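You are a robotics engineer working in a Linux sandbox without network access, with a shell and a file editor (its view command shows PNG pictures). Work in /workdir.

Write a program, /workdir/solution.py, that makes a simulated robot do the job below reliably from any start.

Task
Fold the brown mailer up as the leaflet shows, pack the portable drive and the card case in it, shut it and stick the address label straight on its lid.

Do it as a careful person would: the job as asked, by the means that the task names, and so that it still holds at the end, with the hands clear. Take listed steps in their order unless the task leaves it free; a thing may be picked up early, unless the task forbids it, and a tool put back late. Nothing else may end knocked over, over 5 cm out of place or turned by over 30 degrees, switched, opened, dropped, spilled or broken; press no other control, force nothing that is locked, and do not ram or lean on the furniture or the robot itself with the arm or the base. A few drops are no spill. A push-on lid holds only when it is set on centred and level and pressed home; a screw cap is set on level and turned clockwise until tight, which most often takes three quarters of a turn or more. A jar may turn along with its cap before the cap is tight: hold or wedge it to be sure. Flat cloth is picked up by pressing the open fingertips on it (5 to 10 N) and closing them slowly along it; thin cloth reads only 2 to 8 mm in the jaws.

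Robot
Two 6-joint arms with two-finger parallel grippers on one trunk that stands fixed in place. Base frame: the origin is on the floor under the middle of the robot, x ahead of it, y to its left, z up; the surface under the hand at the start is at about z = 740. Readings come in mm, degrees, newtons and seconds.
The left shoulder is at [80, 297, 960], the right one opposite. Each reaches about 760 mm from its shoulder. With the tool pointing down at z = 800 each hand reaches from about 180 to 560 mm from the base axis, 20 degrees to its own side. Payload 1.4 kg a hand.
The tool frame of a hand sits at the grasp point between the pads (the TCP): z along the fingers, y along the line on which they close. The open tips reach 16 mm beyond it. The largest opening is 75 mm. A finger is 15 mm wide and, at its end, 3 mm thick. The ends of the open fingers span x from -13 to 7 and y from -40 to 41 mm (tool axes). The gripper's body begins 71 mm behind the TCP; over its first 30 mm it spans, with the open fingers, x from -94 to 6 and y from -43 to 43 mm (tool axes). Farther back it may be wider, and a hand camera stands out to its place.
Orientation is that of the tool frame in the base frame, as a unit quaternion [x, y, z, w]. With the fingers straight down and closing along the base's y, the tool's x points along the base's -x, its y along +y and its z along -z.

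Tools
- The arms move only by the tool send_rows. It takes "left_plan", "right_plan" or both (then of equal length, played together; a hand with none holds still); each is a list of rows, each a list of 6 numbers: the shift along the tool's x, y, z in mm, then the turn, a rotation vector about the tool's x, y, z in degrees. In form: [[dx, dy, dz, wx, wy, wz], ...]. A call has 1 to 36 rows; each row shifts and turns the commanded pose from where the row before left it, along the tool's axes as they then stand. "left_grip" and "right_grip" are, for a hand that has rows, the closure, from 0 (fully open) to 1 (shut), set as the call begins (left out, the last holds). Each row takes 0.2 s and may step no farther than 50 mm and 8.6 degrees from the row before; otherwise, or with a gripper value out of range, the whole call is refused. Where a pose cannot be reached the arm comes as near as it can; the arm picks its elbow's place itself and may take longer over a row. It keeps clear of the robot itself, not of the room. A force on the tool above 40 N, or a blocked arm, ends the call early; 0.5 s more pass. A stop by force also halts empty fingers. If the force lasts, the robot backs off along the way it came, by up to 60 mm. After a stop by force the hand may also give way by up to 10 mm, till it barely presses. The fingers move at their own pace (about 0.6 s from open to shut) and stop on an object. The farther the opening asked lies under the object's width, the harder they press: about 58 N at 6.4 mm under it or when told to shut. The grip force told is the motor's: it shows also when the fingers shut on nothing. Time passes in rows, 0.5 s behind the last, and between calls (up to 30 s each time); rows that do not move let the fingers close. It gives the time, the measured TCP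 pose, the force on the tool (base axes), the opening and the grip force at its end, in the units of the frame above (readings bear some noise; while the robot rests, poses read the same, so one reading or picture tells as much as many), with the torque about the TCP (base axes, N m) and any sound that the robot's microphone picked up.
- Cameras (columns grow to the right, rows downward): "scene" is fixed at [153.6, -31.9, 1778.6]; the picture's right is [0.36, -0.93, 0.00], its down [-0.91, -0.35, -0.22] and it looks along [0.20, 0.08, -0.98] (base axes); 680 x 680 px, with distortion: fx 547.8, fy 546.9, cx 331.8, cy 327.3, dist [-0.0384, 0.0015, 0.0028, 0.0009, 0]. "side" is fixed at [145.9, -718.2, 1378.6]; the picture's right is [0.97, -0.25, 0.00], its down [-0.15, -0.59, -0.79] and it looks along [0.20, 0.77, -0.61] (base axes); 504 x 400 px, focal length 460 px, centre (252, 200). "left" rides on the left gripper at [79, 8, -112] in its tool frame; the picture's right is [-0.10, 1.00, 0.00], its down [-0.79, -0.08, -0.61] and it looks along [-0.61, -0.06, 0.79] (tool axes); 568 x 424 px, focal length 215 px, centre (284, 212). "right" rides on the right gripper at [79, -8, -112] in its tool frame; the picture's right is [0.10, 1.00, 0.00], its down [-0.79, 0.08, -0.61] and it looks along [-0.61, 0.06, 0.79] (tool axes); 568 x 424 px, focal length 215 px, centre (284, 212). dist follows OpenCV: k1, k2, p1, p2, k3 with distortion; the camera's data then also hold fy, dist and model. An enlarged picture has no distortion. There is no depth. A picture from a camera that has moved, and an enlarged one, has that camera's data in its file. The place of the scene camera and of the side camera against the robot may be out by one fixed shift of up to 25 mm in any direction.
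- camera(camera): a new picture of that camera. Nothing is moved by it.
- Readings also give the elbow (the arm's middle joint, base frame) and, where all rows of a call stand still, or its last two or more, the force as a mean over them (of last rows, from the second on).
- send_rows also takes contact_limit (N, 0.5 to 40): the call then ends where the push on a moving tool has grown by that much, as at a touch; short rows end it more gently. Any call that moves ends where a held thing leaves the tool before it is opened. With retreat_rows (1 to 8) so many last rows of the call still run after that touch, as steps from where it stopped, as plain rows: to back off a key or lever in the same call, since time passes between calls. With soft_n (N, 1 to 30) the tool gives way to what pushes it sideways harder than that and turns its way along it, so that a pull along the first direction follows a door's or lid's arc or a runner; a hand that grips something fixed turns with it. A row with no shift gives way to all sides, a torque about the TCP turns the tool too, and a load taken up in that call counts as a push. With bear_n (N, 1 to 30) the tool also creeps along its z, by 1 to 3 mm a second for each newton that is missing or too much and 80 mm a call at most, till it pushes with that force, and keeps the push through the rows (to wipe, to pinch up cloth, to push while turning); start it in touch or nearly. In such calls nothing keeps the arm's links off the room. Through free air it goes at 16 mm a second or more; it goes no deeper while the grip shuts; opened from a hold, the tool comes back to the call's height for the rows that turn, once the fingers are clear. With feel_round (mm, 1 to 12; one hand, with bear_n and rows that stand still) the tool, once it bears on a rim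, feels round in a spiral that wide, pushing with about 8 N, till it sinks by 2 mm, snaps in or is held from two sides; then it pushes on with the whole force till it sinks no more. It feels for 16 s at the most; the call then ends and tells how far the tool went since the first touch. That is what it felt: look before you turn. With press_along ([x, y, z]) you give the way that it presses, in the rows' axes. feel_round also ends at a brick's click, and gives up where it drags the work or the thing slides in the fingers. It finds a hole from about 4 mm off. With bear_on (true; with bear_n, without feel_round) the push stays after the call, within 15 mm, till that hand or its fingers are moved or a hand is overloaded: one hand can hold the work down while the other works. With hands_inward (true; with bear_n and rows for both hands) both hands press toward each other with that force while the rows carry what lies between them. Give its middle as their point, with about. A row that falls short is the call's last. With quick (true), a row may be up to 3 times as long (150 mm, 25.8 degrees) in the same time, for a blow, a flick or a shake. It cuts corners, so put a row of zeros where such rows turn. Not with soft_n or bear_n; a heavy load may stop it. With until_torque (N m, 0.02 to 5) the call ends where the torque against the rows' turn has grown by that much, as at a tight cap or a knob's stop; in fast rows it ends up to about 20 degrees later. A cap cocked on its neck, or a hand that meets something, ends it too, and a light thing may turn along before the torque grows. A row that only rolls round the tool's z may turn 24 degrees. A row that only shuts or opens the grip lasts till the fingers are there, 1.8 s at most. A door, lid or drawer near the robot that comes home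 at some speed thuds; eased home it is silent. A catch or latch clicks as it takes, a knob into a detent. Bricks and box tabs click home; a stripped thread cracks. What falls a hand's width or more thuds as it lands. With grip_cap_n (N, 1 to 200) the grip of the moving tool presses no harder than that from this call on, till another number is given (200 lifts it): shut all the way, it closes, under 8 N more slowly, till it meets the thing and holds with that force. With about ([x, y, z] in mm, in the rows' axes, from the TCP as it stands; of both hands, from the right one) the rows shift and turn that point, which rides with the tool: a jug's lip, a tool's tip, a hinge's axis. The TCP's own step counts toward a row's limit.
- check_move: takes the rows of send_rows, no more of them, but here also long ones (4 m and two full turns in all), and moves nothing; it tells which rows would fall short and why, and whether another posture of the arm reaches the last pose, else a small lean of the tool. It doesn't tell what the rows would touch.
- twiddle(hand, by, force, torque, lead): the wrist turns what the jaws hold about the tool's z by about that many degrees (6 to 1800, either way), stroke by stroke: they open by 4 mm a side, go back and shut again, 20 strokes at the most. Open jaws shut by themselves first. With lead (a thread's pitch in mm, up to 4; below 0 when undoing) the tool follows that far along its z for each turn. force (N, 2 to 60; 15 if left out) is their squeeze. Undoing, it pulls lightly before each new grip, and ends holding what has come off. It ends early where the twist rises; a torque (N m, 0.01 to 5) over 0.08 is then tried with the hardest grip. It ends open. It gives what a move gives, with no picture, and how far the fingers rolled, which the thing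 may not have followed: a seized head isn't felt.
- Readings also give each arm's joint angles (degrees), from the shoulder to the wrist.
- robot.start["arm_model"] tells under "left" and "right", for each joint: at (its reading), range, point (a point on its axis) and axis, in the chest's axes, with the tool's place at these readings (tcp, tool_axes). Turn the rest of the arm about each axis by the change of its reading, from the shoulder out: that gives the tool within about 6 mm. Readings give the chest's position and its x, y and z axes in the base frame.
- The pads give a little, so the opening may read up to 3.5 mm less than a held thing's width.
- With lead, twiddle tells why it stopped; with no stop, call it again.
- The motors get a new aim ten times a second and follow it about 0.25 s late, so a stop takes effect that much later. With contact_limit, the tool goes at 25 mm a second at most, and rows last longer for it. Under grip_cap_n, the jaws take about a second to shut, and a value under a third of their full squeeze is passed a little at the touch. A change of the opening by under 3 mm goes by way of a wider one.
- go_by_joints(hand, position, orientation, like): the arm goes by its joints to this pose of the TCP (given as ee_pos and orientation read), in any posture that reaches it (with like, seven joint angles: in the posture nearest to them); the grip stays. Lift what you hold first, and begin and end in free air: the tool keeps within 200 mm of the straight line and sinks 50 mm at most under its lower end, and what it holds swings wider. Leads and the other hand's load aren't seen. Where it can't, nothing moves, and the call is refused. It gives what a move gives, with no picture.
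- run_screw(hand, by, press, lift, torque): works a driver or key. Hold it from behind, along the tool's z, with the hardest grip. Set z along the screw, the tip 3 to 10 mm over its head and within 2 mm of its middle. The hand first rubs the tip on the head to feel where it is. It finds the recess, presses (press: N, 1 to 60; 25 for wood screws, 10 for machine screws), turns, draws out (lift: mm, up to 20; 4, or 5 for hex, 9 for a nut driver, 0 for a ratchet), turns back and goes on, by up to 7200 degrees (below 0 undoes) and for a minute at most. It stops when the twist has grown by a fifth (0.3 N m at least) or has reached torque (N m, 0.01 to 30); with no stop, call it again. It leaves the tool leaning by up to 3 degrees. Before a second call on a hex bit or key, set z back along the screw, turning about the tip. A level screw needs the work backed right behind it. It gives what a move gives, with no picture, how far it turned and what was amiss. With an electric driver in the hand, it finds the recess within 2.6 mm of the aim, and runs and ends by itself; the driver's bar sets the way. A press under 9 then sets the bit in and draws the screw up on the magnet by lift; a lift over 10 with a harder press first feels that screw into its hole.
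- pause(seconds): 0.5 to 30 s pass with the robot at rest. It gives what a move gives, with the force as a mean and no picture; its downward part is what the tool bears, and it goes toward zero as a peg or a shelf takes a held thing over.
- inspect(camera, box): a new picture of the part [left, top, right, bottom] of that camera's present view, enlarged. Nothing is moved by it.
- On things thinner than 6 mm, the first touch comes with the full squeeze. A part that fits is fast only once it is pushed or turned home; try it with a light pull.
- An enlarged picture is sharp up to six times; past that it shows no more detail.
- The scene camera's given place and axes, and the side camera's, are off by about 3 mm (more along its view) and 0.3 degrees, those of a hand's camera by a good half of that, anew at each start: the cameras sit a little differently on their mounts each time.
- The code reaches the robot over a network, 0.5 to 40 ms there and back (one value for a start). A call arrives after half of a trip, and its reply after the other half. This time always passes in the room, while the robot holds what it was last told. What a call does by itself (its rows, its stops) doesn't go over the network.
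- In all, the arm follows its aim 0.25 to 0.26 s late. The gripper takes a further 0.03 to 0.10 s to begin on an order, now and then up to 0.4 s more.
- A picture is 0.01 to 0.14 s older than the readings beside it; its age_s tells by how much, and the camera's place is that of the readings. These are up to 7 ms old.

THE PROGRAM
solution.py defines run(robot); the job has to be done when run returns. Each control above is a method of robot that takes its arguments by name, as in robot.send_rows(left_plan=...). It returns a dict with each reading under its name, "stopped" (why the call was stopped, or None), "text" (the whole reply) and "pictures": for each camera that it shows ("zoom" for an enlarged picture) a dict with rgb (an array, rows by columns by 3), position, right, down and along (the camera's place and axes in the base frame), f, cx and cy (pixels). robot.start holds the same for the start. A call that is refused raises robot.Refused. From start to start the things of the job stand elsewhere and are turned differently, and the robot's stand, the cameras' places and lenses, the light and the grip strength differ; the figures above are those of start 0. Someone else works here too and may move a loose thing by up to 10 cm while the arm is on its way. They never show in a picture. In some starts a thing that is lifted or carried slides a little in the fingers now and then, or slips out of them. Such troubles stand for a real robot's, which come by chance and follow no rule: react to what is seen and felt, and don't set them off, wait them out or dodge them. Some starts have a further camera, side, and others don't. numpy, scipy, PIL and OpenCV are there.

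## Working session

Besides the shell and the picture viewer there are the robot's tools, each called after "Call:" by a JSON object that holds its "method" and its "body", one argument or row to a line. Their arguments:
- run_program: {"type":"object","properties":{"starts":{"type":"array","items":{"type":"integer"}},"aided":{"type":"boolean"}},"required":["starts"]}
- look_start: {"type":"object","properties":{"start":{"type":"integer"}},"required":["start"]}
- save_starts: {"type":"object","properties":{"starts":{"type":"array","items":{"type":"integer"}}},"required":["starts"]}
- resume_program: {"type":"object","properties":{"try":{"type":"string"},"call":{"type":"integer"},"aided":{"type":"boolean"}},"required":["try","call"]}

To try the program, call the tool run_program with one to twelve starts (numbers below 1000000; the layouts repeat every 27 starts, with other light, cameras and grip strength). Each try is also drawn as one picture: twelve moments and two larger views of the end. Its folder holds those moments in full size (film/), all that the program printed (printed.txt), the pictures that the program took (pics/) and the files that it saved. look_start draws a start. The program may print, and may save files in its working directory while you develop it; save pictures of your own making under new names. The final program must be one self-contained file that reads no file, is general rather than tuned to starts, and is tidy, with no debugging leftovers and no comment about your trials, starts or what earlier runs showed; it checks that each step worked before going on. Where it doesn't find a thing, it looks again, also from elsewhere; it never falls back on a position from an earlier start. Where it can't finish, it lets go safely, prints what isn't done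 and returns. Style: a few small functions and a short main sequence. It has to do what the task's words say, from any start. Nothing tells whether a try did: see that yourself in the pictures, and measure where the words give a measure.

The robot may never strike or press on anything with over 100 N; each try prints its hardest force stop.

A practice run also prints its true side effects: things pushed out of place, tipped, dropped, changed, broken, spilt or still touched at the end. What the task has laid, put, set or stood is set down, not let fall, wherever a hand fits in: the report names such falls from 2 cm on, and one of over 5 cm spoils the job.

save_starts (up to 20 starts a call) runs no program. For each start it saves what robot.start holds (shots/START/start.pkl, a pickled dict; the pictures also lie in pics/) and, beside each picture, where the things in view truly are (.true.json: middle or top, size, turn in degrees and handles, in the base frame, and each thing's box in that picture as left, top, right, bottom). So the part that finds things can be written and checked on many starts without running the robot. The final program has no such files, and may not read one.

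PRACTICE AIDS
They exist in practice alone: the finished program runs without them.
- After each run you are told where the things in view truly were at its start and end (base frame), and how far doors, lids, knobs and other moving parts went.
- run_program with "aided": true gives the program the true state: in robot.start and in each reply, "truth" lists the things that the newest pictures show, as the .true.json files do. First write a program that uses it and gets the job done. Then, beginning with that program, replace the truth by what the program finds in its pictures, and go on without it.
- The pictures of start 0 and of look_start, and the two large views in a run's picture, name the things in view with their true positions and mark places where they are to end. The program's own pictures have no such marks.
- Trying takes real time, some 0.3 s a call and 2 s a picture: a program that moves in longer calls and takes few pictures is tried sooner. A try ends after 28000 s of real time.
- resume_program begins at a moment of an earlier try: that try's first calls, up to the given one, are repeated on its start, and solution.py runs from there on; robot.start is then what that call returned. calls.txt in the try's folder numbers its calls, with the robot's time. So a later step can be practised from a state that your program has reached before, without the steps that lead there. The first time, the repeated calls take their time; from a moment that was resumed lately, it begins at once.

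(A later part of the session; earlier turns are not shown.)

```bash
cd /workdir; cat dev/c_arm.py dev/d_rig.py
```

```text
# ---------------------------------------------------------------- the arms

class Stuck(Exception):
    """A step could not be brought to its end."""


class Beaten(Exception):
    """A step has failed again and again."""


def need(condition, reason, failure=Stuck):
    if not condition:
        raise failure(reason)


WRIST = vec(44.1, 0, 166.3)
TIP = vec(0, 0, 16)
BAR = vec(6, 0, -57)
AXES = (2, 1, 1, 1, 0, 2)
STIFFNESS = vec(250, 450, 300, 18, 14, 7) * 1000 * np.radians(1) ** 2
LIMITS = np.array([(-140, 140), (-88, 118), (16, 175), (-88, 88), (-88, 88), (-118, 118)], float)


def hand(x, y, z, heading=0.0, lean_x=0.0, lean_y=0.0):
    """A tool pose by its fingertips' place, the heading of the fingers' broad side and the hand's lean."""
    R = turn((-lean_y, lean_x, 0)) @ turn(Z * heading) @ DOWN
    return pose(vec(x, y, z) - R @ TIP, R)


def hand_values(T):
    up = -T[:3, 2]
    lean = unit(up[:2]) * np.degrees(np.arccos(np.clip(up[2], -1, 1)))
    return vec(*apply(T, TIP), heading_of(turn((lean[1], -lean[0], 0)) @ T[:3, :3] @ DOWN), *lean)


def joints_for(s, T):
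    """Joint angles (azimuth, shoulder, elbow, pitch, yaw, roll) that put hand s at the poses T."""
    wrist = T[:, :3, 3] - T[:, :3, :3] @ WRIST - vec(60, 300 * s, 960)
    azimuth = np.degrees(np.arctan2(wrist[:, 1], wrist[:, 0]))
    M = Rotation.from_euler("z", -azimuth[:, None], degrees=True).as_matrix() @ T[:, :3, :3]
    pitch = np.degrees(np.arctan2(M[:, 0, 2], M[:, 2, 2])) % 360
    yaw = -np.degrees(np.arcsin(np.clip(M[:, 1, 2], -1, 1)))
    roll = np.degrees(np.arctan2(M[:, 1, 0], M[:, 1, 1]))
    out, up = np.hypot(wrist[:, 0], wrist[:, 1]) - 20 - 74 * sind(pitch), wrist[:, 2] - 74 * cosd(pitch)
    reach = np.hypot(out, up)
    bend = np.degrees(np.arccos(np.clip((reach ** 2 - 264 ** 2 - 252.25 ** 2) / (2 * 264 * 252.25), -1, 1)))
    shoulder = np.degrees(np.arctan2(out, up) - np.arctan2(252.25 * sind(bend), 264 + 252.25 * cosd(bend)))
    elbow = bend + 13.76 - np.maximum(reach - 516.25, 0)
    return np.stack([azimuth, shoulder, elbow, pitch - shoulder - bend - 13.76, yaw, roll], 1)


def joint_room(s, T):
    """How far the joints stay from their ends at each of the poses T."""
    q = joints_for(s, np.array(T))
    return np.minimum(q - LIMITS[:, 0], LIMITS[:, 1] - q).min(1)


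def frames_of(s, q):
    steps = [pose((60, 300 * s, 960), turn(Z * q[0])), pose(20 * X, turn(Y * q[1])),
             pose(264 * Z, turn(Y * (q[2] - 13.76))), pose(252.25 * Z, turn(Y * (q[3] + 13.76))),
             pose(74 * Z, turn(X * q[4])), pose(R=turn(Z * q[5]))]
    return list(accumulate(steps, np.matmul))


def joint_frames(s, T):
    return frames_of(s, joints_for(s, T[None])[0])


def feasible(s, T):
    """T, or where a joint is at its end, the pose that turns about the fingertips as that joint demands."""
    tip = apply(T, TIP)
    for _ in range(40):
        q = joints_for(s, T[None])[0]
        if joint_room(s, [T])[0] >= 0:
            return T
        if q[2] < LIMITS[2, 0]:
            T = about(tip, 0.5 * unit(np.cross(T[:3, 2], tip - vec(60, 300 * s, 960)))) @ T
        else:
            T = frames_of(s, np.clip(q, LIMITS[:, 0] + 0.3, LIMITS[:, 1] - 0.3))[-1] @ pose(WRIST)
            T = pose(tip - apply(T, TIP)) @ T
    raise Stuck(f"a pose lies beyond the {HAND[s]} arm's reach")


def twist(axis, point, centre):
    return np.r_[np.radians(np.cross(axis, centre - point)), axis]


# What an arm's readings may miss: joint offsets, sag, shift and tilt of its mount, shift of its camera.
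FAULT_MEAN = {s: np.zeros(19) for s in (1, -1)}
FAULT_SIGMA = np.r_[1, 1, 1, 2, 1.2, 1.5, 0.3, 0.3, 1, 0.5, 0.5, 7, 3, 3, 0.6, 0.8, 1.5, 1.5, 1.5]


def fault_effects(s, T, camera=False):
    """How each fault shifts and turns the tool (or its camera) about the TCP."""
    frames, tcp = joint_frames(s, T), T[:3, 3]
    weight = apply(T, (-54, 0, -126))
    joints = [twist(F[:3, axis], F[:3, 3], tcp) for F, axis in zip(frames, AXES)]
    sag = [j * (np.cross(F[:3, 3] - weight, Z) @ j[3:]) / 100 for F, j in zip(frames[1:], joints[1:])]
    tilt = [twist(axis, frames[0][:3, 3], tcp) for axis in (X, Y)]
    return np.vstack([joints, sag, np.eye(3, 6), tilt, np.c_[T[:3, :3].T * camera, np.zeros((3, 3))]]).T


def nudged(T, change, centre):
    return pose(change[:3]) @ about(centre, change[3:]) @ T


def give(s, T, force, point):
    """How far the command must lie beyond pose T (shift and turn) to push with this force at this point."""
    joints = np.array([twist(F[:3, axis], F[:3, 3], point) for F, axis in zip(joint_frames(s, T), AXES)])
    return (joints[:, :3] @ force / STIFFNESS) @ joints


def corners(x, y, z):
    return np.array(list(product(x, y, z)), float)


def hand_parts(s, opening):
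    """Corner points, in the tool frame, of convex parts that together hold the hand; the last two are its camera."""
    sections = [(16, -6, 2.5), (-14, -32, 7), (-35, -50, 15), (-52, -95, 23), (-72, -95, 38)]
    parts = []
    for side in (1, -1):
        rings = [corners((6, x), (side * opening / 2, side * (opening / 2 + t)), [z]) for z, x, t in sections]
        parts += [np.vstack(rings[:3]), np.vstack(rings[2:])]
    return parts + [corners((-95, 6), (-50, 50), (-71, -101)), corners((-80, -8), (-36, 36), (-101, -200)),
                    corners((-10, 80), (-5 + 5 * s, 5 + 5 * s), (-125, -142)),
                    corners((72, 103), (8 * s - 14, 8 * s + 14), (-112, -144))]


# The upper arm, the forearm, the wrist and its motor, each in the frame of its joint.
LINKS = [(1, corners((-45, 45), (-45, 45), (-45, 309))), (2, corners((-38, 38), (-38, 38), (-38, 285))),
         (3, corners((-32, 32), (-38, 38), (-32, 106))), (3, corners((-102, -25), (-31, 31), (25, 106)))]


def arm_parts(s, T, opening):
    frames = joint_frames(s, T)
    return [apply(T, part) for part in hand_parts(s, opening)] + [apply(frames[i], part) for i, part in LINKS]


CHEST = corners((-100, 150), (-400, 400), (860, 897))


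def room(s, poses):
    """The least of the joints' room (degrees) and a third of the arm's distance from the chest, at each pose."""
    gaps = []
    for T in poses:
        parts = np.array(arm_parts(s, T, 0)[4:])[[0, 1, 2, 3, 5, 6, 7]]
        skin = (parts[:, None] + parts[:, :, None]) / 2
        gaps.append(np.maximum(skin - CHEST.max(0), CHEST.min(0) - skin).max(-1).min())
    return np.minimum(joint_room(s, poses), np.array(gaps) / 3)


def roomiest(s, options, poses_of, wanted=6.0):
    """The first option whose poses all leave the arm the room wanted, else the one that leaves it most."""
    rooms = []
    for option in options:
        rooms.append(room(s, poses_of(option)).min())
        if rooms[-1] >= wanted:
            break
    return options[np.argmax(rooms)]


def within_reach(s, T, axis=Y, wanted=6.0):
    """T, turned about this axis through the fingertips by as little as the arm needs."""
    poses = [about(apply(T, TIP), axis * lean) @ T for lean in sorted(range(-30, 31, 2), key=abs)]
    return roomiest(s, poses, lambda option: [option], wanted)


# ---------------------------------------------------------------- the robot, and what it believes

FAULTS = {1: slice(0, 19), -1: slice(19, 38), "scene": slice(38, 44), "mailer": slice(44, 47)}
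FAR = 50.0


class Rig:
    """Moves the hands to true poses; keeps one Gaussian belief about the arms' faults, the scene camera's
    and the mailer's place, and refines it with every picture."""

    def __init__(self, robot):
        self.robot, self.reply = robot, robot.start
        self.scene = View(robot.start["pictures"]["scene"])
        self.aim = {s: self.reading(s) for s in HAND}
        self.mean = np.r_[FAULT_MEAN[1], FAULT_MEAN[-1], np.zeros(9)]
        self.cov = np.diag(np.r_[FAULT_SIGMA, FAULT_SIGMA, 12, 12, 12, 0.3, 0.3, 0.3, 30, 30, 10] ** 2)
        self.angles = {name: 0.0 for name in PANELS if name != "floor"}
        self.clicks, self.rests, self.unsure, self.places = 0, {}, set(), {}

    @property
    def mailer(self):
        return on_table(*self.mean[FAULTS["mailer"]])

    def reading(self, s):
        quaternion = self.reply[HAND[s] + "_orientation"]
        return pose(self.reply[HAND[s] + "_ee_pos"], Rotation.from_quat(quaternion).as_matrix())

    def opening(self, s):
        return self.reply[HAND[s] + "_grip_width"]

    def load(self, s):
        return self.reply[HAND[s] + "_wrist_force"][2]

    def felt(self, s):
        """The force on a hand in the mailer's axes, mirrored for the right one."""
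        return self.reply[HAND[s] + "_wrist_force"] @ self.mailer[:3, :3] * (1, s, 1)

    def short(self, s, T):
        """How far a hand's fingertips are from where T has them."""
        return apply(T, TIP) - apply(self.where(s), TIP)

    def corrected(self, s, T, sign=1):
        return nudged(T, sign * fault_effects(s, T) @ self.mean[FAULTS[s]], T[:3, 3])

    def where(self, s):
        return self.corrected(s, self.reading(s))

    def aimed(self, s):
        return self.corrected(s, self.aim[s])

    def at(self, s, x, y, z, heading=0.0, lean_x=0.0, lean_y=0.0):
        """A pose in the mailer's frame, given as for the left hand and mirrored for the right."""
        return within_reach(s, self.mailer @ hand(x, s * y, z, s * heading, lean_x, s * lean_y), self.mailer[:3, 1])

    def row_poses(self, paths, step):
        """Poses, row by row, through each hand's waypoints; the hands pass their waypoints together."""
        last = {s: hand_values(self.aim[s]) for s in paths}
        poses = {s: [] for s in paths}
        for i in range(max(map(len, paths.values()))):
            goal = {s: hand_values(path[min(i, len(path) - 1)]) for s, path in paths.items()}
            change = np.array([goal[s] - last[s] for s in paths])
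            turning = np.hypot(change[:, 3], np.linalg.norm(change[:, 4:], axis=1)).max()
            n = int(max(np.linalg.norm(change[:, :3], axis=1).max() / step, turning / 6.5)) + 1
            for s in paths:
                poses[s] += [feasible(s, hand(*values)) for values in np.linspace(last[s], goal[s], n + 1)[1:]]
            last = goal
        return poses

    def play(self, poses, **orders):
        """Sends one call's rows. Returns why they were stopped, if they were."""
        for s, path in poses.items():
            rows = [inv(a) @ b for a, b in zip([self.aim[s]] + path, path)]
            orders[HAND[s] + "_plan"] = [np.r_[row[:3, 3], turn_of(row)].round(4).tolist() for row in rows]
        pressed = {s: self.reading(s) for s in HAND if self.load(s) > 10}
        try:
            self.reply = self.robot.send_rows(**orders)
        except self.robot.Refused as refusal:
            raise Stuck(str(refusal))
        self.aim.update({s: path[-1] for s, path in poses.items()})
        self.clicks += self.reply["text"].count("click")
        if self.reply["stopped"] or "out of reach" in self.reply["text"]:
            self.aim, self.unsure = {s: pressed.get(s, self.reading(s)) for s in HAND}, set(HAND)
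            return self.reply["stopped"] or "a hand fell short of its aim"

    def move(self, paths, step=40, grip=None, wait=0, carrying=False, **orders):
        """Takes each hand along its path in rows of this many mm, after setting its grip."""
        poses = self.row_poses({s: [self.corrected(s, T, -1) for T in path] for s, path in paths.items()}, step)
        for s in paths:
            poses[s] += [poses[s][-1]] * wait
            if grip is not None:
                orders[HAND[s] + "_grip"] = float(grip)
        idle, slips = {s: [self.aim[s]] for s in HAND if s not in paths}, 0
        while any(poses.values()):
            stop = self.play({s: path[:36] for s, path in poses.items()}, **orders)
            if not stop:
                poses = {s: path[36:] for s, path in poses.items()}
            elif "left the tool" in stop and not carrying and slips < 3:
                row, slips = int(re.search(r"row (\d+)|$", stop)[1] or 1), slips + 1
                poses = self.row_poses({**idle, **{s: path[min(row, len(path)) - 1:] for s, path in poses.items()}}, 12)
            else:
                raise Stuck(stop)

    def reach(self, s, T, **options):
        """Moves to T in free air, and makes up for what the joints' friction leaves."""
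        self.move({s: [T]}, **options)
        for _ in range(2):
            if np.linalg.norm(self.short(s, T)) > 2:
                self.move({s: [pose(0.8 * self.short(s, T)) @ self.aimed(s)]}, step=3, carrying=options.get("carrying", False))

    def grip(self, s, closure, force=200):
        aims = dict(self.aim)
        if self.play({s: [self.aim[s]] * 5}, grip_cap_n=force, **{HAND[s] + "_grip": float(closure)}):
            self.play(self.row_poses({s: [T] for s, T in aims.items()}, 12))

    def touch(self, s, T, start=7.0, lowest=-9.0, stride=2.0):
        """Lowers the hand from above T till it bears on something. Returns T at the height of that touch."""
        for height in np.arange(start, lowest, -stride):
            self.move({s: [pose(height * Z) @ T]}, step=15)
            if self.load(s) > 4.5:
                break
        return pose((self.where(s)[2, 3] - T[2, 3]) * Z) @ T

    def pushing(self, s, T, force, part=TIP):
        """The aim at which this part of the hand, held at T, presses with this force (mailer's axes, mirrored)."""
        point = apply(T, part)
        return nudged(T, give(s, T, self.mailer[:3, :3] @ (vec(1, s, 1) * force), point), point)

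    def bearing(self, s, force, counter=(0, 0)):
        """The aim at which a hand that rests on the mailer presses it down, and counters the other one's push."""
        T, part = self.rests[s]
        return self.pushing(s, T, (*counter, -force), part)

    def settle(self, s):
        """After a stop the command is not known; in free air it is where the hand is."""
        if s in self.unsure:
            self.aim[s] = self.reading(s)
            self.unsure.discard(s)

    def view(self, camera, centre=None, radius=None):
        """A new picture of a hand's camera or of the scene camera, which may be enlarged round a point."""
        name = HAND.get(camera, camera)
        if radius and camera == "scene":
            half = radius * self.scene.f[0] / np.linalg.norm(centre - self.scene.T[:3, 3])
            middle = np.clip(self.scene.project(centre), half, np.array(self.scene.rgb.shape[1::-1]) - half)
            box = np.r_[middle - half, middle + half].round().astype(int).tolist()
            view = View(self.robot.inspect(camera=name, box=box)["pictures"]["zoom"])
        else:
            view = View(self.robot.camera(camera=name)["pictures"][name])
        view.camera, view.read = camera, view.T
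        view.pivot = (self.reading(camera) if camera in HAND else view.T)[:3, 3]
        view.effects = np.zeros((6, len(self.mean)))
        view.effects[:, FAULTS[camera]] = fault_effects(camera, self.reading(camera), True) if camera in HAND else np.eye(6)
        view.T = nudged(view.read, view.effects @ self.mean, view.pivot)
        for s in HAND:
            parts = arm_parts(s, self.where(s), self.opening(s))
            view.hide(parts[:6] if s == camera else parts, 5)
        view.hide([CHEST], 5)
        return view

    def first_guess(self, views, angles):
        """Searches each view for the mailer. Returns the shifts of the cameras and of the mailer that explain it."""
        believed = self.mean[FAULTS["mailer"]]
        found = [find_mailer(view, believed, angles, (132, 132, 36)) for view in views]
        best = max(zip(found, views), key=lambda f: f[0][0] + 0.2 * (f[1].camera == "scene"))[0][1]
        shifts = []
        for view, (share, place) in zip(views, found):
            D = on_table(*best) @ inv(on_table(*place)) if share > 0.3 else np.eye(4)
            shifts += [apply(D, view.pivot) - view.pivot, turn_of(D)]
        return np.concatenate(shifts + [best - believed])

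    def fit(self, views, guesses, moved):
        """The best fit among the guesses: its evidence, the share of the outline found, and the new belief."""
        cov = self.cov.copy()
        cov[FAULTS["mailer"], FAULTS["mailer"]] += np.diag([moved, moved, moved / 3]) ** 2
        H = np.vstack([view.effects for view in views] + [np.eye(len(cov))[FAULTS["mailer"]]])
        play = [vec(0.8, 0.8, 0.8, 0.35, 0.35, 0.25) * (1 if view.camera in HAND else 0.05) for view in views]
        spread = H @ cov @ H.T + np.diag(np.r_[np.concatenate(play), 0, 0, 0] ** 2)
        poses = folded({**self.angles, **guesses[0]})
        bent = [12 if any(name in guess for guess in guesses) else 3 if poses[name][2, 2] < 0.97 else 1 for name in self.angles]
        prior, gain = block_diag(spread, np.diag(bent) ** 2), cov @ H.T @ np.linalg.inv(spread)
        expected, n = H @ self.mean, len(H)
        start, fits = np.zeros(len(prior)), []
        if moved >= FAR:
            start[:n] = self.first_guess(views, {**self.angles, **guesses[0]})
        for guess in guesses:
            angles = vec(*{**self.angles, **guess}.values())

            def model(x):
                z = expected + x[:n]
                places = [inv(nudged(v.read, z[6 * i:6 * i + 6], v.pivot)) @ on_table(*z[-3:]) for i, v in enumerate(views)]
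                return places, folded(dict(zip(self.angles, angles + x[n:])))

            x, left, found, missed = fit_outline(views, model, prior, (20, 12, 7, 4, 2.5, 2), start)
            fits.append((found - 1.5 * missed, found / (found + missed), self.mean + gain @ x[:n],
                         cov - gain @ (spread - left[:n, :n]) @ gain.T, dict(zip(self.angles, angles + x[n:]))))
        return max(fits, key=lambda fit: fit[0])

    def look(self, cameras, *guesses, moved=3.0):
        """Fits the mailer to new pictures. It may have moved by so much, and the creases that the guesses name
        may be far off their last angles. Tells whether it was found."""
        centre = apply(self.mailer, (np.interp(self.angles["back"], (0, 90), (90, 20)), 0, 40))
        views = [self.view(camera, centre, 320) for camera in cameras]
        evidence, share, *belief = self.fit(views, guesses or [{}], moved)
        if share < 0.78 and moved < FAR:
            far = self.fit(views, guesses or [{}], FAR)
            share, *belief = far[1:] if far[0] > evidence + 40 else (share, *belief)
        if share > 0.45:
            self.mean, self.cov, self.angles = belief
        self.views, self.share = views, share
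        return share > 0.45
```

```bash
cd /workdir; cat dev/e_bench.py
```

```text
# ---------------------------------------------------------------- the bench

READY = (-20, 230, 130, -25, -8, 28)
LOOKOUTS = ((290, 390, 230), (450, 290, 210), (330, 150, 230))
PRESS, TRIES, FOUND = 20.0, 4, 0.45


def go(rig, s, *places, **options):
    rig.move({s: [rig.at(s, *place) for place in places]}, **options)


def raised(T, height):
    return pose(height * Z) @ T


def dwell(rig, seconds):
    """A fold that is held sets further."""
    rig.reply = rig.robot.pause(seconds=seconds)
    rig.clicks += rig.reply["text"].count("click")


def aside(rig, s, place=READY):
    """A pose beside the mailer, however that is turned."""
    u, v, z, heading, lean_x, lean_y = place
    x, y = rig.mailer[:2, 3]
    return within_reach(s, hand(max(x, 350) + u, y + s * v, TABLE + z, s * heading, lean_x, s * lean_y))


def see(rig, *guesses, moved=4.0):
    """Takes both hands aside and looks at the mailer; from other places too, till it is made out."""
    for place in (READY, (-70, 190, 190, 0, -10, 25), (0, 270, 200, -70, -10, 30)):
        rig.move({s: [aside(rig, s, place)] for s in HAND})
        if rig.look([1, -1, "scene"], *guesses, moved=moved):
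            return
    raise Stuck("the mailer cannot be made out")


def locate(rig, thing, hands, finder):
    """Looks for a thing from one place after another."""
    for x, y, z in LOOKOUTS:
        rig.move({s: [within_reach(s, hand(x, s * y, TABLE + z, 0, -10, 0))] for s in hands})
        for camera in (*hands, "scene"):
            share, place = finder(rig.view(camera)); say(rig, thing, camera, share, place)
            if share > FOUND:
                rig.places[thing] = vec(*place)
                return rig.places[thing]
    raise Stuck(f"the {thing} is nowhere to be seen")


def locate_loose(rig, thing):
    s, place, spans = (-1, (470, -400, 0), (230, 220, 48)) if thing == "label" else (1, (430, 230, 0), (300, 280, 90))
    locate(rig, thing, [s], lambda view: find_block(view, thing, place, spans))


def calibrate(rig):
    """Shows the flat mailer to each hand's camera from several sides."""
    for s in HAND:
        rig.move({-s: [aside(rig, -s, (-20, 330, 170, -60, 0, 10))], s: [aside(rig, s)]}, grip=1)
        for i, place in enumerate(((-20, 120, 120, -90, 0, 25), (70, 70, 100, 0, -25, 0),
                                   (-10, 10, 100, -45, 0, 0), (30, 60, 100, 50, 0, 10))):
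            rig.move({s: [aside(rig, s, place)]})
            rig.look([s, "scene"], moved=2 if i else FAR)
    see(rig)


def survey(rig):
    rig.mean[FAULTS["mailer"]] = locate(rig, "mailer", HAND, lambda view: find_blank(view, rig.angles))
    calibrate(rig)
    locate(rig, "leaflet", HAND, find_leaflet)
    for thing in THINGS:
        locate_loose(rig, thing)


# For each part of the work: how far ahead and to the right of the mailer's middle it needs room.
ROOM = {"flat": ((310, 155), (75, 270)), "walls": ((85, 262),), "right side": ((125, 345), (105, 392)),
        "lid": ((215, 175),), "label": ((70, 190),)}


def station(rig, work):
    """Where the mailer should lie for this work: in both arms' reach, clear of the leaflet and the label's feeder."""
    far, middle, _ = rig.places["leaflet"]
    x = {"flat": np.clip(385, far - 360, far - 312), "walls": min(408, far - 205), "right side": min(400, far - 205),
         "lid": min(400, far - 238), "label": 490}[work]
    y = np.clip(middle + 40, -100, -25) if work == "flat" else -25
    feeder = apply(on_table(*rig.places["label"]), corners(np.linspace(-45, 97, 20), np.linspace(-60, 60, 17), [0]))
    for ahead, aside in ROOM[work]:
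        y = feeder[feeder[:, 0] < x + ahead, 1].max(initial=y - aside) + aside
    return on_table(x, y, 12 * (work == "label"))


def plant(rig, s, x, y, *lean, grip=1.0, force=PRESS):
    """Presses the fingertips on the card."""
    go(rig, s, (x, y, 110, *lean), (x, y, 25, *lean), grip=grip, grip_cap_n=200)
    rig.rests[s] = rig.touch(s, rig.at(s, x, y, 3, *lean)), TIP
    rig.move({s: [rig.bearing(s, force)]}, step=12)


def hold_down(rig, s, *place, **options):
    plant(rig, s, *place, **options)
    confirm(rig, -s)


def confirm(rig, camera):
    before = rig.mailer
    rig.look([camera, "scene"])
    need(np.linalg.norm((rig.mailer - before)[:2, 3]) < 10, "the mailer has been moved")


def let_up(rig, s, height=110):
    T, _ = rig.rests.pop(s)
    rig.move({s: [T, raised(T, 12)]}, step=10)
    rig.move({s: [raised(T, height)]})
    rig.settle(s)


def halfway(start, goal):
    """A place on the mailer's way that keeps it off the label's feeder."""
    return on_table(min(start[0, 3], goal[0, 3]), max(start[1, 3], goal[1, 3]), (heading_of(start) + heading_of(goal)) / 2)


def turnable(rig):
    return all(rig.angles["outer", s] < 15 for s in HAND)


def tow(rig, goals, slack):
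    """Takes fingertips that bear on the card to these poses; the aims run ahead by as much as friction demands."""
    leads = {s: apply(rig.aimed(s), TIP) - apply(rig.where(s), TIP) for s in goals}
    for _ in range(14):
        rig.move({s: [pose(leads[s]) @ goals[s] if s in goals else aside(rig, s)] for s in HAND}, step=10)
        shorts = {s: rig.short(s, T) * (1, 1, 0) for s, T in goals.items()}
        if np.linalg.norm(list(shorts.values()), axis=1).max() < slack:
            break
        for s, short in shorts.items():
            leads[s] = np.clip(leads[s] + short + 0.3 * (rig.load(s) - 9) * Z, -60, 60)
    pass; say(rig, 1, 'towed %d' % _); say(rig, -1, 'towed')


def drag(rig, goal):
    """Slides the mailer along under the fingertips, which cling to it better than the table does.
    Turning it takes both hands, on the side flaps."""
    ahead = np.clip(370 - min(rig.mailer[0, 3], goal[0, 3]), 0, 100) * (rig.angles["back"] < 10)
    spots = {s: (ahead, 140, -90, 0, 15) for s in HAND} if turnable(rig) else {1: (-5, 0, 0, -30, 0)}
    for s, spot in spots.items():
        plant(rig, s, *spot, force=9)
    tips = {s: apply(inv(rig.mailer) @ rig.where(s), TIP) * (1, s, 1) for s in spots}
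    for place, slack in ((halfway(rig.mailer, goal), 20), (goal, 3)):
        rig.mean[FAULTS["mailer"]] = *place[:2, 3], heading_of(place)
        tow(rig, {s: rig.at(s, *tips[s], *spot[2:]) for s, spot in spots.items()}, slack)
    rig.rests.update({s: (rig.where(s), TIP) for s in spots})
    rig.move({s: [rig.bearing(s, 5)] for s in spots}, step=8)
    for s in spots:
        let_up(rig, s)


def lies_at(rig, goal, slack=12.0):
    off = inv(goal) @ rig.mailer
    return np.hypot(*off[:2, 3]) < slack and abs(heading_of(off)) < slack / 3


def bring(rig, work, mover=drag, slack=12.0):
    for tries_left in range(TRIES, -1, -1):
        goal = station(rig, work)
        if mover is drag and not turnable(rig):
            goal = pose(goal[:3, 3], rig.mailer[:3, :3])
        if lies_at(rig, goal, slack if tries_left else 2 * slack):
            return
        need(tries_left, "the mailer cannot be slid to where there is room", Beaten)
        attempt(rig, mover, goal)
        see(rig, moved=FAR)


def withdraw(rig):
    """Lets go of the card and takes the hands back the way their fingers point, then up."""
    for s in sorted(HAND, key=lambda s: s in rig.rests):
        rig.rests.pop(s, None)
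        for _ in range(3):
            try:
                rig.settle(s)
                if apply(rig.where(s), TIP)[2] < TABLE + 250 and rig.opening(s) < 60:
                    rig.move({s: [rig.where(s)]}, grip=1 - (rig.opening(s) + 12) / 75, grip_cap_n=200, wait=3)
                T = rig.where(s) @ pose((0, 0, -60))
                rig.move({s: [T, raised(T, max(TABLE + 130 - apply(T, TIP)[2], 0))]}, step=15)
                break
            except Stuck:
                continue


def attempt(rig, action, *arguments):
    """Runs an action; where it gets stuck, frees the hands. Tells whether it ran to its end."""
    try:
        action(rig, *arguments)
        return True
    except Stuck as reason:
        print(f"{action.__name__}: {reason}"); peek(rig, 'stuck')
        withdraw(rig)
        return False


# ---------------------------------------------------------------- the drive and the card case

def footprint(thing, place):
    length, width = THINGS[thing][0][:2]
    return apply(on_table(*place), corners(np.linspace(-0.5, 0.5, 5) * length, np.linspace(-0.5, 0.5, 3) * width, [0]))


def zones(rig, thing):
    """Outlines of where a loose thing must not lie: where the mailer and the hands will go, the leaflet,
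    the other thing, and beyond the bench's edges."""
    far, middle, _ = rig.places["leaflet"]
    flat, parts = station(rig, "flat"), []
    blank = np.vstack([apply(folded(rig.angles)[name], panel[3]) for name, panel in PANELS.items()])
    parts.append(apply(rig.mailer, blank))
    if rig.angles["back"] < 20:
        parts = [np.vstack([apply(T, blank) for T in (rig.mailer, halfway(rig.mailer, flat), flat)]),
                 apply(flat, corners((150, 245), (0, 255), [0]))]
    parts += [corners((0, 500), (-900, 900), [0]), corners((far - 20, 1200), (-900, middle + 255), [0]),
              corners((far + 90, 1200), (-900, 900), [0]), corners((0, 1200), (middle + 460, 1200), [0])]
    parts += [footprint(other, rig.places[other]) for other in SLOTS if other != thing]
    return [cv2.convexHull(np.float32(part[:, :2])) for part in parts]


def clearance(outlines, thing, place):
    return min(-cv2.pointPolygonTest(outline, (x, y), True)
               for outline in outlines for x, y, _ in footprint(thing, place))


def grasp_on(place, way):
    """The left hand across a thing that lies at this place."""
    flip, lean, tilt = way
    return on_table(*place) @ turned(flip) @ hand(0, 0, 6 + abs(tilt) / 6, 0, lean, tilt)


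def turned(heading):
    return pose(R=turn(Z * heading))


def way_for(places, leans):
    """A way to grasp that the arm can take at the first place and keep, without its tilt, at the others."""
    ways = [(flip, lean, tilt) for tilt in (0, -7, 7, -14, 14) for lean in leans for flip in (0, 180)]

    def poses(way):
        grasps = [grasp_on(places[0], way)] + [grasp_on(place, (0, way[1], 0)) for place in places[1:]]
        return [raised(T, height) for T in grasps for height in (0, 55)]

    way = roomiest(1, ways, poses, 4)
    return way if room(1, poses(way)).min() > 0 else None


def sight(rig, thing, goal, leans):
    """Hovers over a thing till it is seen right under the jaws. Returns the grasp."""
    for _ in range(TRIES):
        place = rig.places[thing]
        way = way_for([place, goal], leans)
        need(way, f"the {thing} lies out of reach")
        T = grasp_on(place, way)
        rig.move({1: [raised(rig.aimed(1), max(TABLE + 100 - rig.aimed(1)[2, 3], 0)), raised(T, 90), raised(T, 55)]}, grip=0)
        share, seen = find_block(rig.view(1), thing, place, (120, 120, 90)); say(rig, thing, 1, share, seen)
        if share < FOUND:
            locate_loose(rig, thing)
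            continue
        rig.places[thing] = vec(*seen[:2], place[2] + wrap(seen[2] - place[2], 180))
        if np.abs(rig.places[thing] - place).max() < 15:
            return grasp_on(rig.places[thing], way), way[1]
    raise Stuck(f"the {thing} is not where it was seen")


def carry(rig, thing, goal, leans, way_in):
    """Picks a thing up and sets it down at the goal; way_in(pose at the goal) gives the waypoints to it."""
    T, lean = sight(rig, thing, goal, leans)
    width = THINGS[thing][0][1]
    rig.reach(1, raised(T, 20), grip=max(1 - (width + 20) / 75, 0), step=15)
    rig.move({1: [raised(rig.aimed(1), -20)]}, step=8)
    rig.grip(1, 1, force=30); say(rig, 1, 'gripped')
    need(abs(rig.opening(1) - width) < 5, f"the jaws missed the {thing}")
    end = grasp_on(goal, (0, lean, 0))
    try:
        rig.move({1: [raised(T, 30), *way_in(end)]}, step=20, carrying=True)
        need(rig.opening(1) > width - 6, f"the {thing} slipped out of the jaws")
    except Stuck:
        end = pose(Z * (end[2, 3] - rig.where(1)[2, 3])) @ rig.where(1)
        raise
    finally:
        if rig.opening(1) > width - 6:
            rig.touch(1, end, start=apply(rig.where(1), TIP)[2] - apply(end, TIP)[2] - 3, stride=3)
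            rig.grip(1, 1 - (width + 8) / 75); say(rig, 1, 'set')
            rig.move({1: [raised(rig.where(1), 30)]}, step=10)
    rig.places[thing] = vec(*goal)


def out_of_the_way(rig, thing):
    place = rig.places[thing]
    return clearance(zones(rig, thing), thing, place) > 5 and way_for([place], PACKING_LEANS)


def set_aside(rig, thing):
    """Moves a thing to the far left of the bench, lying as it will be packed."""
    outlines, middle = zones(rig, thing), rig.places["leaflet"][1]
    places = [(x, y, 0) for x in range(540, 700, 10) for y in middle + np.arange(150, 450, 10) if np.hypot(x - 60, y - 300) < 620]
    goal = max(places, key=lambda place: min(clearance(outlines, thing, place), 25) - place[0] / 20); say(rig, thing, 'goal', clearance(outlines, thing, goal), goal)
    leans = (-28, -40, -15, 0, 12, 25)
    if not way_for([rig.places[thing], goal], leans):
        goal = (340, rig.places[thing][1], 0)
    carry(rig, thing, goal, leans, lambda end: [raised(end, 30), raised(end, 16)])
    sight(rig, thing, goal, PACKING_LEANS)


def clear_bench(rig):
    for thing in sorted(SLOTS, key=lambda thing: -rig.places[thing][0]) * TRIES:
        if not out_of_the_way(rig, thing):
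            attempt(rig, set_aside, thing)
    see(rig)
```

```bash
cd /workdir; cat dev/f_fold.py
```

```text
# ---------------------------------------------------------------- folding the walls

def fold(rig, name, least, action, *outcomes):
    """Repeats an action on a crease till it is seen to rest at this angle at least. The outcomes are the likely angles."""
    for _ in range(TRIES):
        if rig.angles[name] >= least:
            return
        attempt(rig, action)
        see(rig, *outcomes, {name: rig.angles[name]}, moved=8)
    need(rig.angles[name] >= least - 6, f"a crease of the mailer, {name}, springs back", Beaten)


def scoop(rig, s, x, crease, edge, lean_x, push):
    """Bends a flat flap up: one pad slides along the table to its edge, pushes on it and takes it along.
    Tells whether the pad kept its hold."""
    length = edge - crease

    def pad(angle, out=0.0, up=0.0):
        place = (x, crease + length * cosd(angle) + out, length * sind(angle) + up)
        return rig.at(s, *place, 0, lean_x, 14) @ pose((0, -15 * s, 0))

    def holds(T):
        return np.linalg.norm(rig.short(s, T)[:2]) < 13

    rig.move({s: [pad(0, 6, 20)]})
    level = (rig.touch(s, pad(0, 6, 2)) - pad(0, 6))[2, 3]; say(rig, s, 'touched', pad(0, 0, level))
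    counter = {-s: [rig.bearing(-s, PRESS, (0, -push / 2))]}
    rig.move({s: [rig.pushing(s, pad(0, 0, level), (0, -push, -6))], **counter}, step=8); say(rig, s, 'at edge', pad(0, 0, level))
    for angle, step in ((0, 1.5), (2, 1.5), (4, 1.5), (7, 2), (12, 3), (20, 3.5), (30, 3.5), (40, 3.5), (50, 3.5)):
        T = pad(angle, 0, level)
        rig.move({s: [rig.pushing(s, T, (0, -push, 2 * (angle > 5) - angle / 12))]}, step=step); say(rig, s, str(angle), T)
        if not holds(T):
            break
    rig.move({s: [pad(max(angle, 20)), pad(40, 20), pad(40, 30, 20)], -s: [rig.bearing(-s, PRESS)]}, step=15)
    return angle > 30


def scoop_up(rig, s, *flap):
    x, _, edge, lean_x, _ = flap
    go(rig, s, (x, edge, 100, 0, lean_x, 14), grip=0.6)
    any(scoop(rig, s, *flap) for _ in range(3))
    go(rig, s, (x, edge, 100, 0, lean_x, 14))


def lift_wing(rig):
    """Bends the lid's left wing up, which is the handle for raising the front and the back wall."""
    bring(rig, "flat")
    hold_down(rig, -1, 180, 20, -40, -28, 20)
    scoop_up(rig, 1, 195, WING, 141, -25, 10)
    let_up(rig, -1)


def tipped_panels(tipped, back, wing):
    """The panels' poses while the blank is tipped up round the front wall's crease."""
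    poses = folded({"back": back, ("wing", 1): wing})
    return {name: about(vec(-DEPTH, 0, HALF), -Y * tipped) @ T for name, T in poses.items()}


def on_wing(rig, tipped, back, wing, swivel):
    """The pose that holds the left wing at these angles; the pads swivel on it, so that the arm can follow."""
    T = rig.mailer @ tipped_panels(tipped, back, wing)["wing", 1] @ beside_card(1, (197, 117, HALF), swivel)
    return within_reach(1, T, T[:3, 1], 3)


def beside_card(s, point, swivel):
    """A tool pose in a flat panel's frame: the pads parallel to the card, the fingers coming in from side s."""
    return pose(point, turn(Z * swivel * s) @ turn(-X * 90 * s) @ DOWN)


def wing_stage(back, most=38):
    """How the wing is held while the back wall stands at this angle."""
    backs = (0, 15, 30, 45, 60, 75, 90, 105, 120, 135, 150, 160)
    wing = np.interp(back, backs, (38, 34, 32, 28, 22, 12, 0, -10, -15, -22, -30, -30))
    return 0, back, min(wing, most), np.interp(back, backs, (22, 15, 8, -2, -15, -27, -37, -38, -38, -38, -40, -34))


def carry_wing(rig, stages):
    rig.move({1: [on_wing(rig, *stage) for stage in stages]}, step=20)


def swing_wing(rig, stages, forces):
    """Bends a wall's crease by the wing. The hand pushes harder where it lags, and gives way along the lid."""
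    extra = out = 0.0
    for stage, force in zip(stages, forces):
        along, _, across = tipped_panels(*stage[:3])["lid"][:3, :3].T
        T = on_wing(rig, *stage)
        rig.move({1: [rig.pushing(1, pose(rig.mailer[:3, :3] @ along * out) @ T, (force + extra) * across)]}, step=14); say(rig, 1, '%.0f %.0f push %.1f out %.1f' % (*stage[:2], force + extra, out), T)
        extra = np.clip(extra + 0.12 * rig.short(1, T) @ rig.mailer[:3, :3] @ across, -force, 2.5)
        out += 0.3 * (rig.felt(1) @ along - 1.5)


def pinch_wing(rig):
    """Comes at the wing's edge with open jaws and shuts them. Returns the back wall's angle."""
    back, wing = rig.angles["back"] + rig.angles["lid"] / 2, rig.angles["wing", 1]
    if back < 20:
        T = on_wing(rig, *wing_stage(0)) @ pose((0, -7, 0))
        slope = max(wing - 20, 0)
        beside = pose(rig.mailer[:3, :3] @ vec(0, cosd(slope), sind(slope)) * 50) @ T
    else:
        along, T = (on_wing(rig, 0, back, angle, wing_stage(back)[3]) for angle in (wing, wing + 15))
        T = pose(along[:3, 3], T[:3, :3])
        beside = within_reach(1, pose(-45 * along[:3, 2]) @ T, T[:3, 1], 3)
    rig.move({1: [raised(beside, 60 * (back < 20)), beside]}, grip=0.6 if back < 20 else 0.45)
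    rig.move({1: [T]}, step=10); tr(rig, 1, 'at wing')
    rig.grip(1, 1, force=15); say(rig, 1, 'pinched')
    return back


def leave_wing(rig):
    rig.move({1: [rig.aimed(1) @ pose((0, -7, 0))]}, step=2, grip=0.6)
    rig.move({1: [rig.aimed(1) @ pose((0, 0, -60))]}, step=20)


def tip_front(rig):
    """Starts the front wall's crease: the wall is pinned, and the rest of the blank is tipped up by the wing."""
    fold(rig, ("wing", 1), 14, lift_wing, {("wing", 1): 30}, {("wing", 1): 15})
    bring(rig, "flat")
    hold_down(rig, -1, -83, 20, -90, -8, 15)
    pinch_wing(rig)
    swing_wing(rig, ((10, 0, 36, 20), (22, 0, 34, 14), (35, 0, 32, 7), (48, 0, 31, -1), (60, 0, 30, -9)), [1] * 5); tr(rig, -1, 'tipped')
    dwell(rig, 6)
    carry_wing(rig, ((45, 0, 32, 4), (28, 0, 35, 16)))
    let_up(rig, -1, 80)
    carry_wing(rig, ((14, 0, 36, 16), (0, 3, 38, 16)))
    leave_wing(rig)


def lift_back(rig):
    """Starts the back wall's crease, with the floor pinned."""
    if rig.angles["back"] < 20:
        fold(rig, ("wing", 1), 14, lift_wing, {("wing", 1): 30}, {("wing", 1): 15})
    hold_down(rig, -1, -20, 45, -90, -16, 20)
    backs = np.linspace(pinch_wing(rig), 98, 7)[[1, 2, 3, 4, 5, 6, 6]]
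    swing_wing(rig, [wing_stage(back) for back in backs], backs / 30); tr(rig, -1, 'up')
    dwell(rig, 10)
    carry_wing(rig, [wing_stage(back, 14) for back in (85, 65, 54)])
    leave_wing(rig)
    let_up(rig, -1)


def set_back(rig):
    """Takes the back wall over as far as it goes and holds it there."""
    bring(rig, "walls")
    hold_down(rig, -1, 0, 208, -90, 0, 21, grip=0)
    backs = np.linspace(pinch_wing(rig), 148, 8)[[1, 2, 3, 4, 5, 6, 7, 7]]
    swing_wing(rig, [wing_stage(back, 18) for back in backs], (backs - rig.angles["back"]) / 22); tr(rig, -1, 'over')
    dwell(rig, 30)
    carry_wing(rig, [wing_stage(back) for back in (135, 120, 105, 92)])
    leave_wing(rig)
    let_up(rig, -1)


def set_front(rig):
    """Pushes the front wall over as far as it goes and holds it there."""
    def finger(angle, force):
        lean = np.clip(angle - 100, -25, -12)
        face = max(lean + 98, angle)
        outward = vec(-sind(angle), 0, -cosd(angle))
        tip = vec(-DEPTH - 62 * cosd(angle), y, 62 * sind(angle) + HALF) + 13 * vec(cosd(face), 0, -sind(face))
        return rig.pushing(1, rig.at(1, *(tip + 3.5 * outward), -90, lean, 33), -force * outward - 2 * Z * (force > 4))

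    y, pin = (35, (28, 50, -110, 5, 33)) if rig.angles["back"] < 65 else (0, (27, 86, -100, -12, 38))
    bring(rig, "walls")
    hold_down(rig, -1, *pin)
    go(rig, 1, (-110, 120, 130, -80, -15, 25), (-140, y, 90, -90, -20, 33), (-135, y, 13, -90, -25, 33), grip=1)
    way = ((25, 0), (45, 4), (60, 5), (75, 5), (90, 5), (110, 6), (130, 7), (148, 10))
    rig.move({1: [finger(*stage) for stage in way],
              -1: [rig.bearing(-1, PRESS, (-0.6 * force * sind(angle), 0)) for angle, force in way]}, step=8); tr(rig, -1, 'over')
    dwell(rig, 30)
    rig.move({1: [finger(*stage) for stage in ((130, 4), (110, 2), (85, 0))], -1: [rig.bearing(-1, PRESS)]}, step=12)
    go(rig, 1, (-90, y, 55, -90, -20, 33), (-90, y + 60, 130, -90, -15, 25))
    let_up(rig, -1)


def raise_walls(rig):
    fold(rig, "front", 17, tip_front, {"front": 27, ("wing", 1): 35, "back": 0})
    fold(rig, "back", 38, lift_back, {"back": 50, "lid": 2, ("wing", 1): 15})
    for _ in range(2):
        fold(rig, "front", 82, set_front, {"front": 87, ("front ear", 1): -10, ("front ear", -1): -10})
        fold(rig, "back", 80, set_back, {"back": 86, "lid": 3, ("wing", 1): 4})


def pin_floor(rig, s):
    hold_down(rig, s, -5, 48, 0, -30, 5)


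def turn_ear(rig, s, name, most=135):
    """Pushes an ear in beyond square and holds it there. The fingertip sinks all the while, which keeps the wall up."""
    way = 1 if name == "back ear" else -1

    def finger(angle, height):
        T = folded({**rig.angles, (name, s): angle})[name, s]
        late = np.clip((angle - 90) / 45, 0, 1)
        lean = vec(48, -42, 33) + late * vec(7, -5, -11) if way > 0 else vec(-90, -12, 46) + late * vec(0, 6, 0)
        tip = apply(T, (way * (DEPTH + height), s * (EAR + 46), -3)) * (1, s, 1)
        return rig.pushing(s, rig.at(s, *tip, *lean), T[:3, 2] * (1, s, 1) * 1.5 * (angle > 10))

    bring(rig, "walls" if s > 0 else "right side")
    pin_floor(rig, -s)
    outward = pose(rig.mailer[:3, 1] * 45 * s)
    start = min(rig.angles[name, s] - 22, 50)
    T = finger(start, 30)
    rig.move({s: [raised(outward @ T, 90), raised(outward @ T, 15), T]}, grip=1)
    stages = np.linspace(start, most, 8)[1:]
    rig.move({s: [finger(angle, np.interp(angle, (60, most), (30, 17))) for angle in stages]}, step=8); tr(rig, -s, 'over')
    dwell(rig, 25)
    rig.move({s: [finger(110, 15), finger(85, 14), finger(60, 14), raised(outward @ finger(60, 14), 100)]}, step=15)
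    let_up(rig, -s)


def turn_ears(rig, sides=(1, -1)):
    for s, wall in product(sides, ("back", "front")):
        ear = wall + " ear"
        fold(rig, (ear, s), 77, lambda rig: turn_ear(rig, s, ear), {(ear, s): 82, wall: rig.angles[wall]})


SWEEP = ((208, 22, -15, 50), (200, 45, -18, 50), (184, 72, -25, 45), (153, 98, -35, 38), (116, 111, -44, 30))
ROLL = ((88, 58, 28, 7), (90, 50, 20, 6), (92, 41, 10, 4), (95, 32, 0, 2))


def curl_side(rig, s):
    bring(rig, "walls" if s > 0 else "right side")
    pin_floor(rig, -s)
    scoop_up(rig, s, 0, 165, 228.3, -20, 13)
    let_up(rig, -s)


def sweep_side(rig, s):
    """The shut fingers slide under the curled end of a side flap and swing it upright."""
    go(rig, s, (10, 245, 70, 0, -15, 50), (10, 245, 25, 0, -15, 50), grip=1, grip_cap_n=200)
    level = apply(rig.touch(s, rig.at(s, 10, 245, 4, 0, -15, 50)), TIP)[2] - TABLE
    go(rig, s, (10, 245, level + 3, 0, -15, 50), (10, 213, level + 3, 0, -15, 50), step=8)
    for i, (y, z, back, out) in enumerate(SWEEP):
        go(rig, s, (10 + 5 * i, y, z, 0, back, out), step=12)


def roll_side(rig, s):
    """One finger rolls the flap over and down into the box while the other backs the outer wall.
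    It presses near the creases, so that both of them bend."""
    def jaws(y, z, lean, force):
        return rig.pushing(s, rig.at(s, 30, y, z, 0, -46, lean), -force * Z)

    rig.move({s: [jaws(104, 96, 30, 0), jaws(84, 79, 30, 1), jaws(87, 68, 30, 4)]}, step=7, grip=1 - 54 / 75)
    rig.grip(s, 1 - 28 / 75); tr(rig, s, 'narrowed')
    let_up(rig, -s)
    go(rig, -s, READY)
    for stage in ROLL:
        rig.move({s: [jaws(*stage)]}, step=4); say(rig, s, str(stage))
        need(rig.load(s) < 20, "an inner wall jams on the ears")


def latch_side(rig, s):
    """The bar between the jaws presses the double wall down; the jaws, loose and gently shut by turns,
    guide its tabs into the floor."""
    clicks = rig.clicks
    rig.rests[s] = rig.at(s, 30, 95, 20, 0, -48, -3), BAR
    rig.grip(s, 1 - 13 / 75)
    for again in range(5):
        rig.move({s: [raised(rig.rests[s][0], 5)]}, step=4)
        if again:
            rig.grip(s, 1, force=7)
        for force in range(12, 45, 5):
            rig.move({s: [rig.bearing(s, force)]}, step=4)
            if rig.load(s) > 25 or rig.clicks > clicks:
                break
        dwell(rig, 3); tr(rig, -s, 'held %d' % force)
        rig.grip(s, 1 - 13 / 75)
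        dwell(rig, 6)
        if rig.clicks > clicks:
            break
    rig.move({s: [rig.bearing(s, 0)]}, step=10)
    rig.grip(s, 0.6)
    let_up(rig, s)
    need(rig.clicks > clicks, "an inner wall's tabs do not click home")


def close_side(rig, s):
    turn_ears(rig, [s])
    fold(rig, ("inner", s), 10, lambda rig: curl_side(rig, s), {("top", s): 5, ("inner", s): 17})
    pin_floor(rig, -s)
    sweep_side(rig, s); tr(rig, s, 'swept')
    roll_side(rig, s)
    latch_side(rig, s)


def close_sides(rig):
    for s in (-1, 1):
        closed = {(name, s): 90 for name in ("outer", "top", "inner", "front ear", "back ear")}
        sprung = {("outer", s): 42, ("top", s): 30, ("inner", s): 30}
        fold(rig, ("outer", s), 82, lambda rig: close_side(rig, s), closed, sprung)
```

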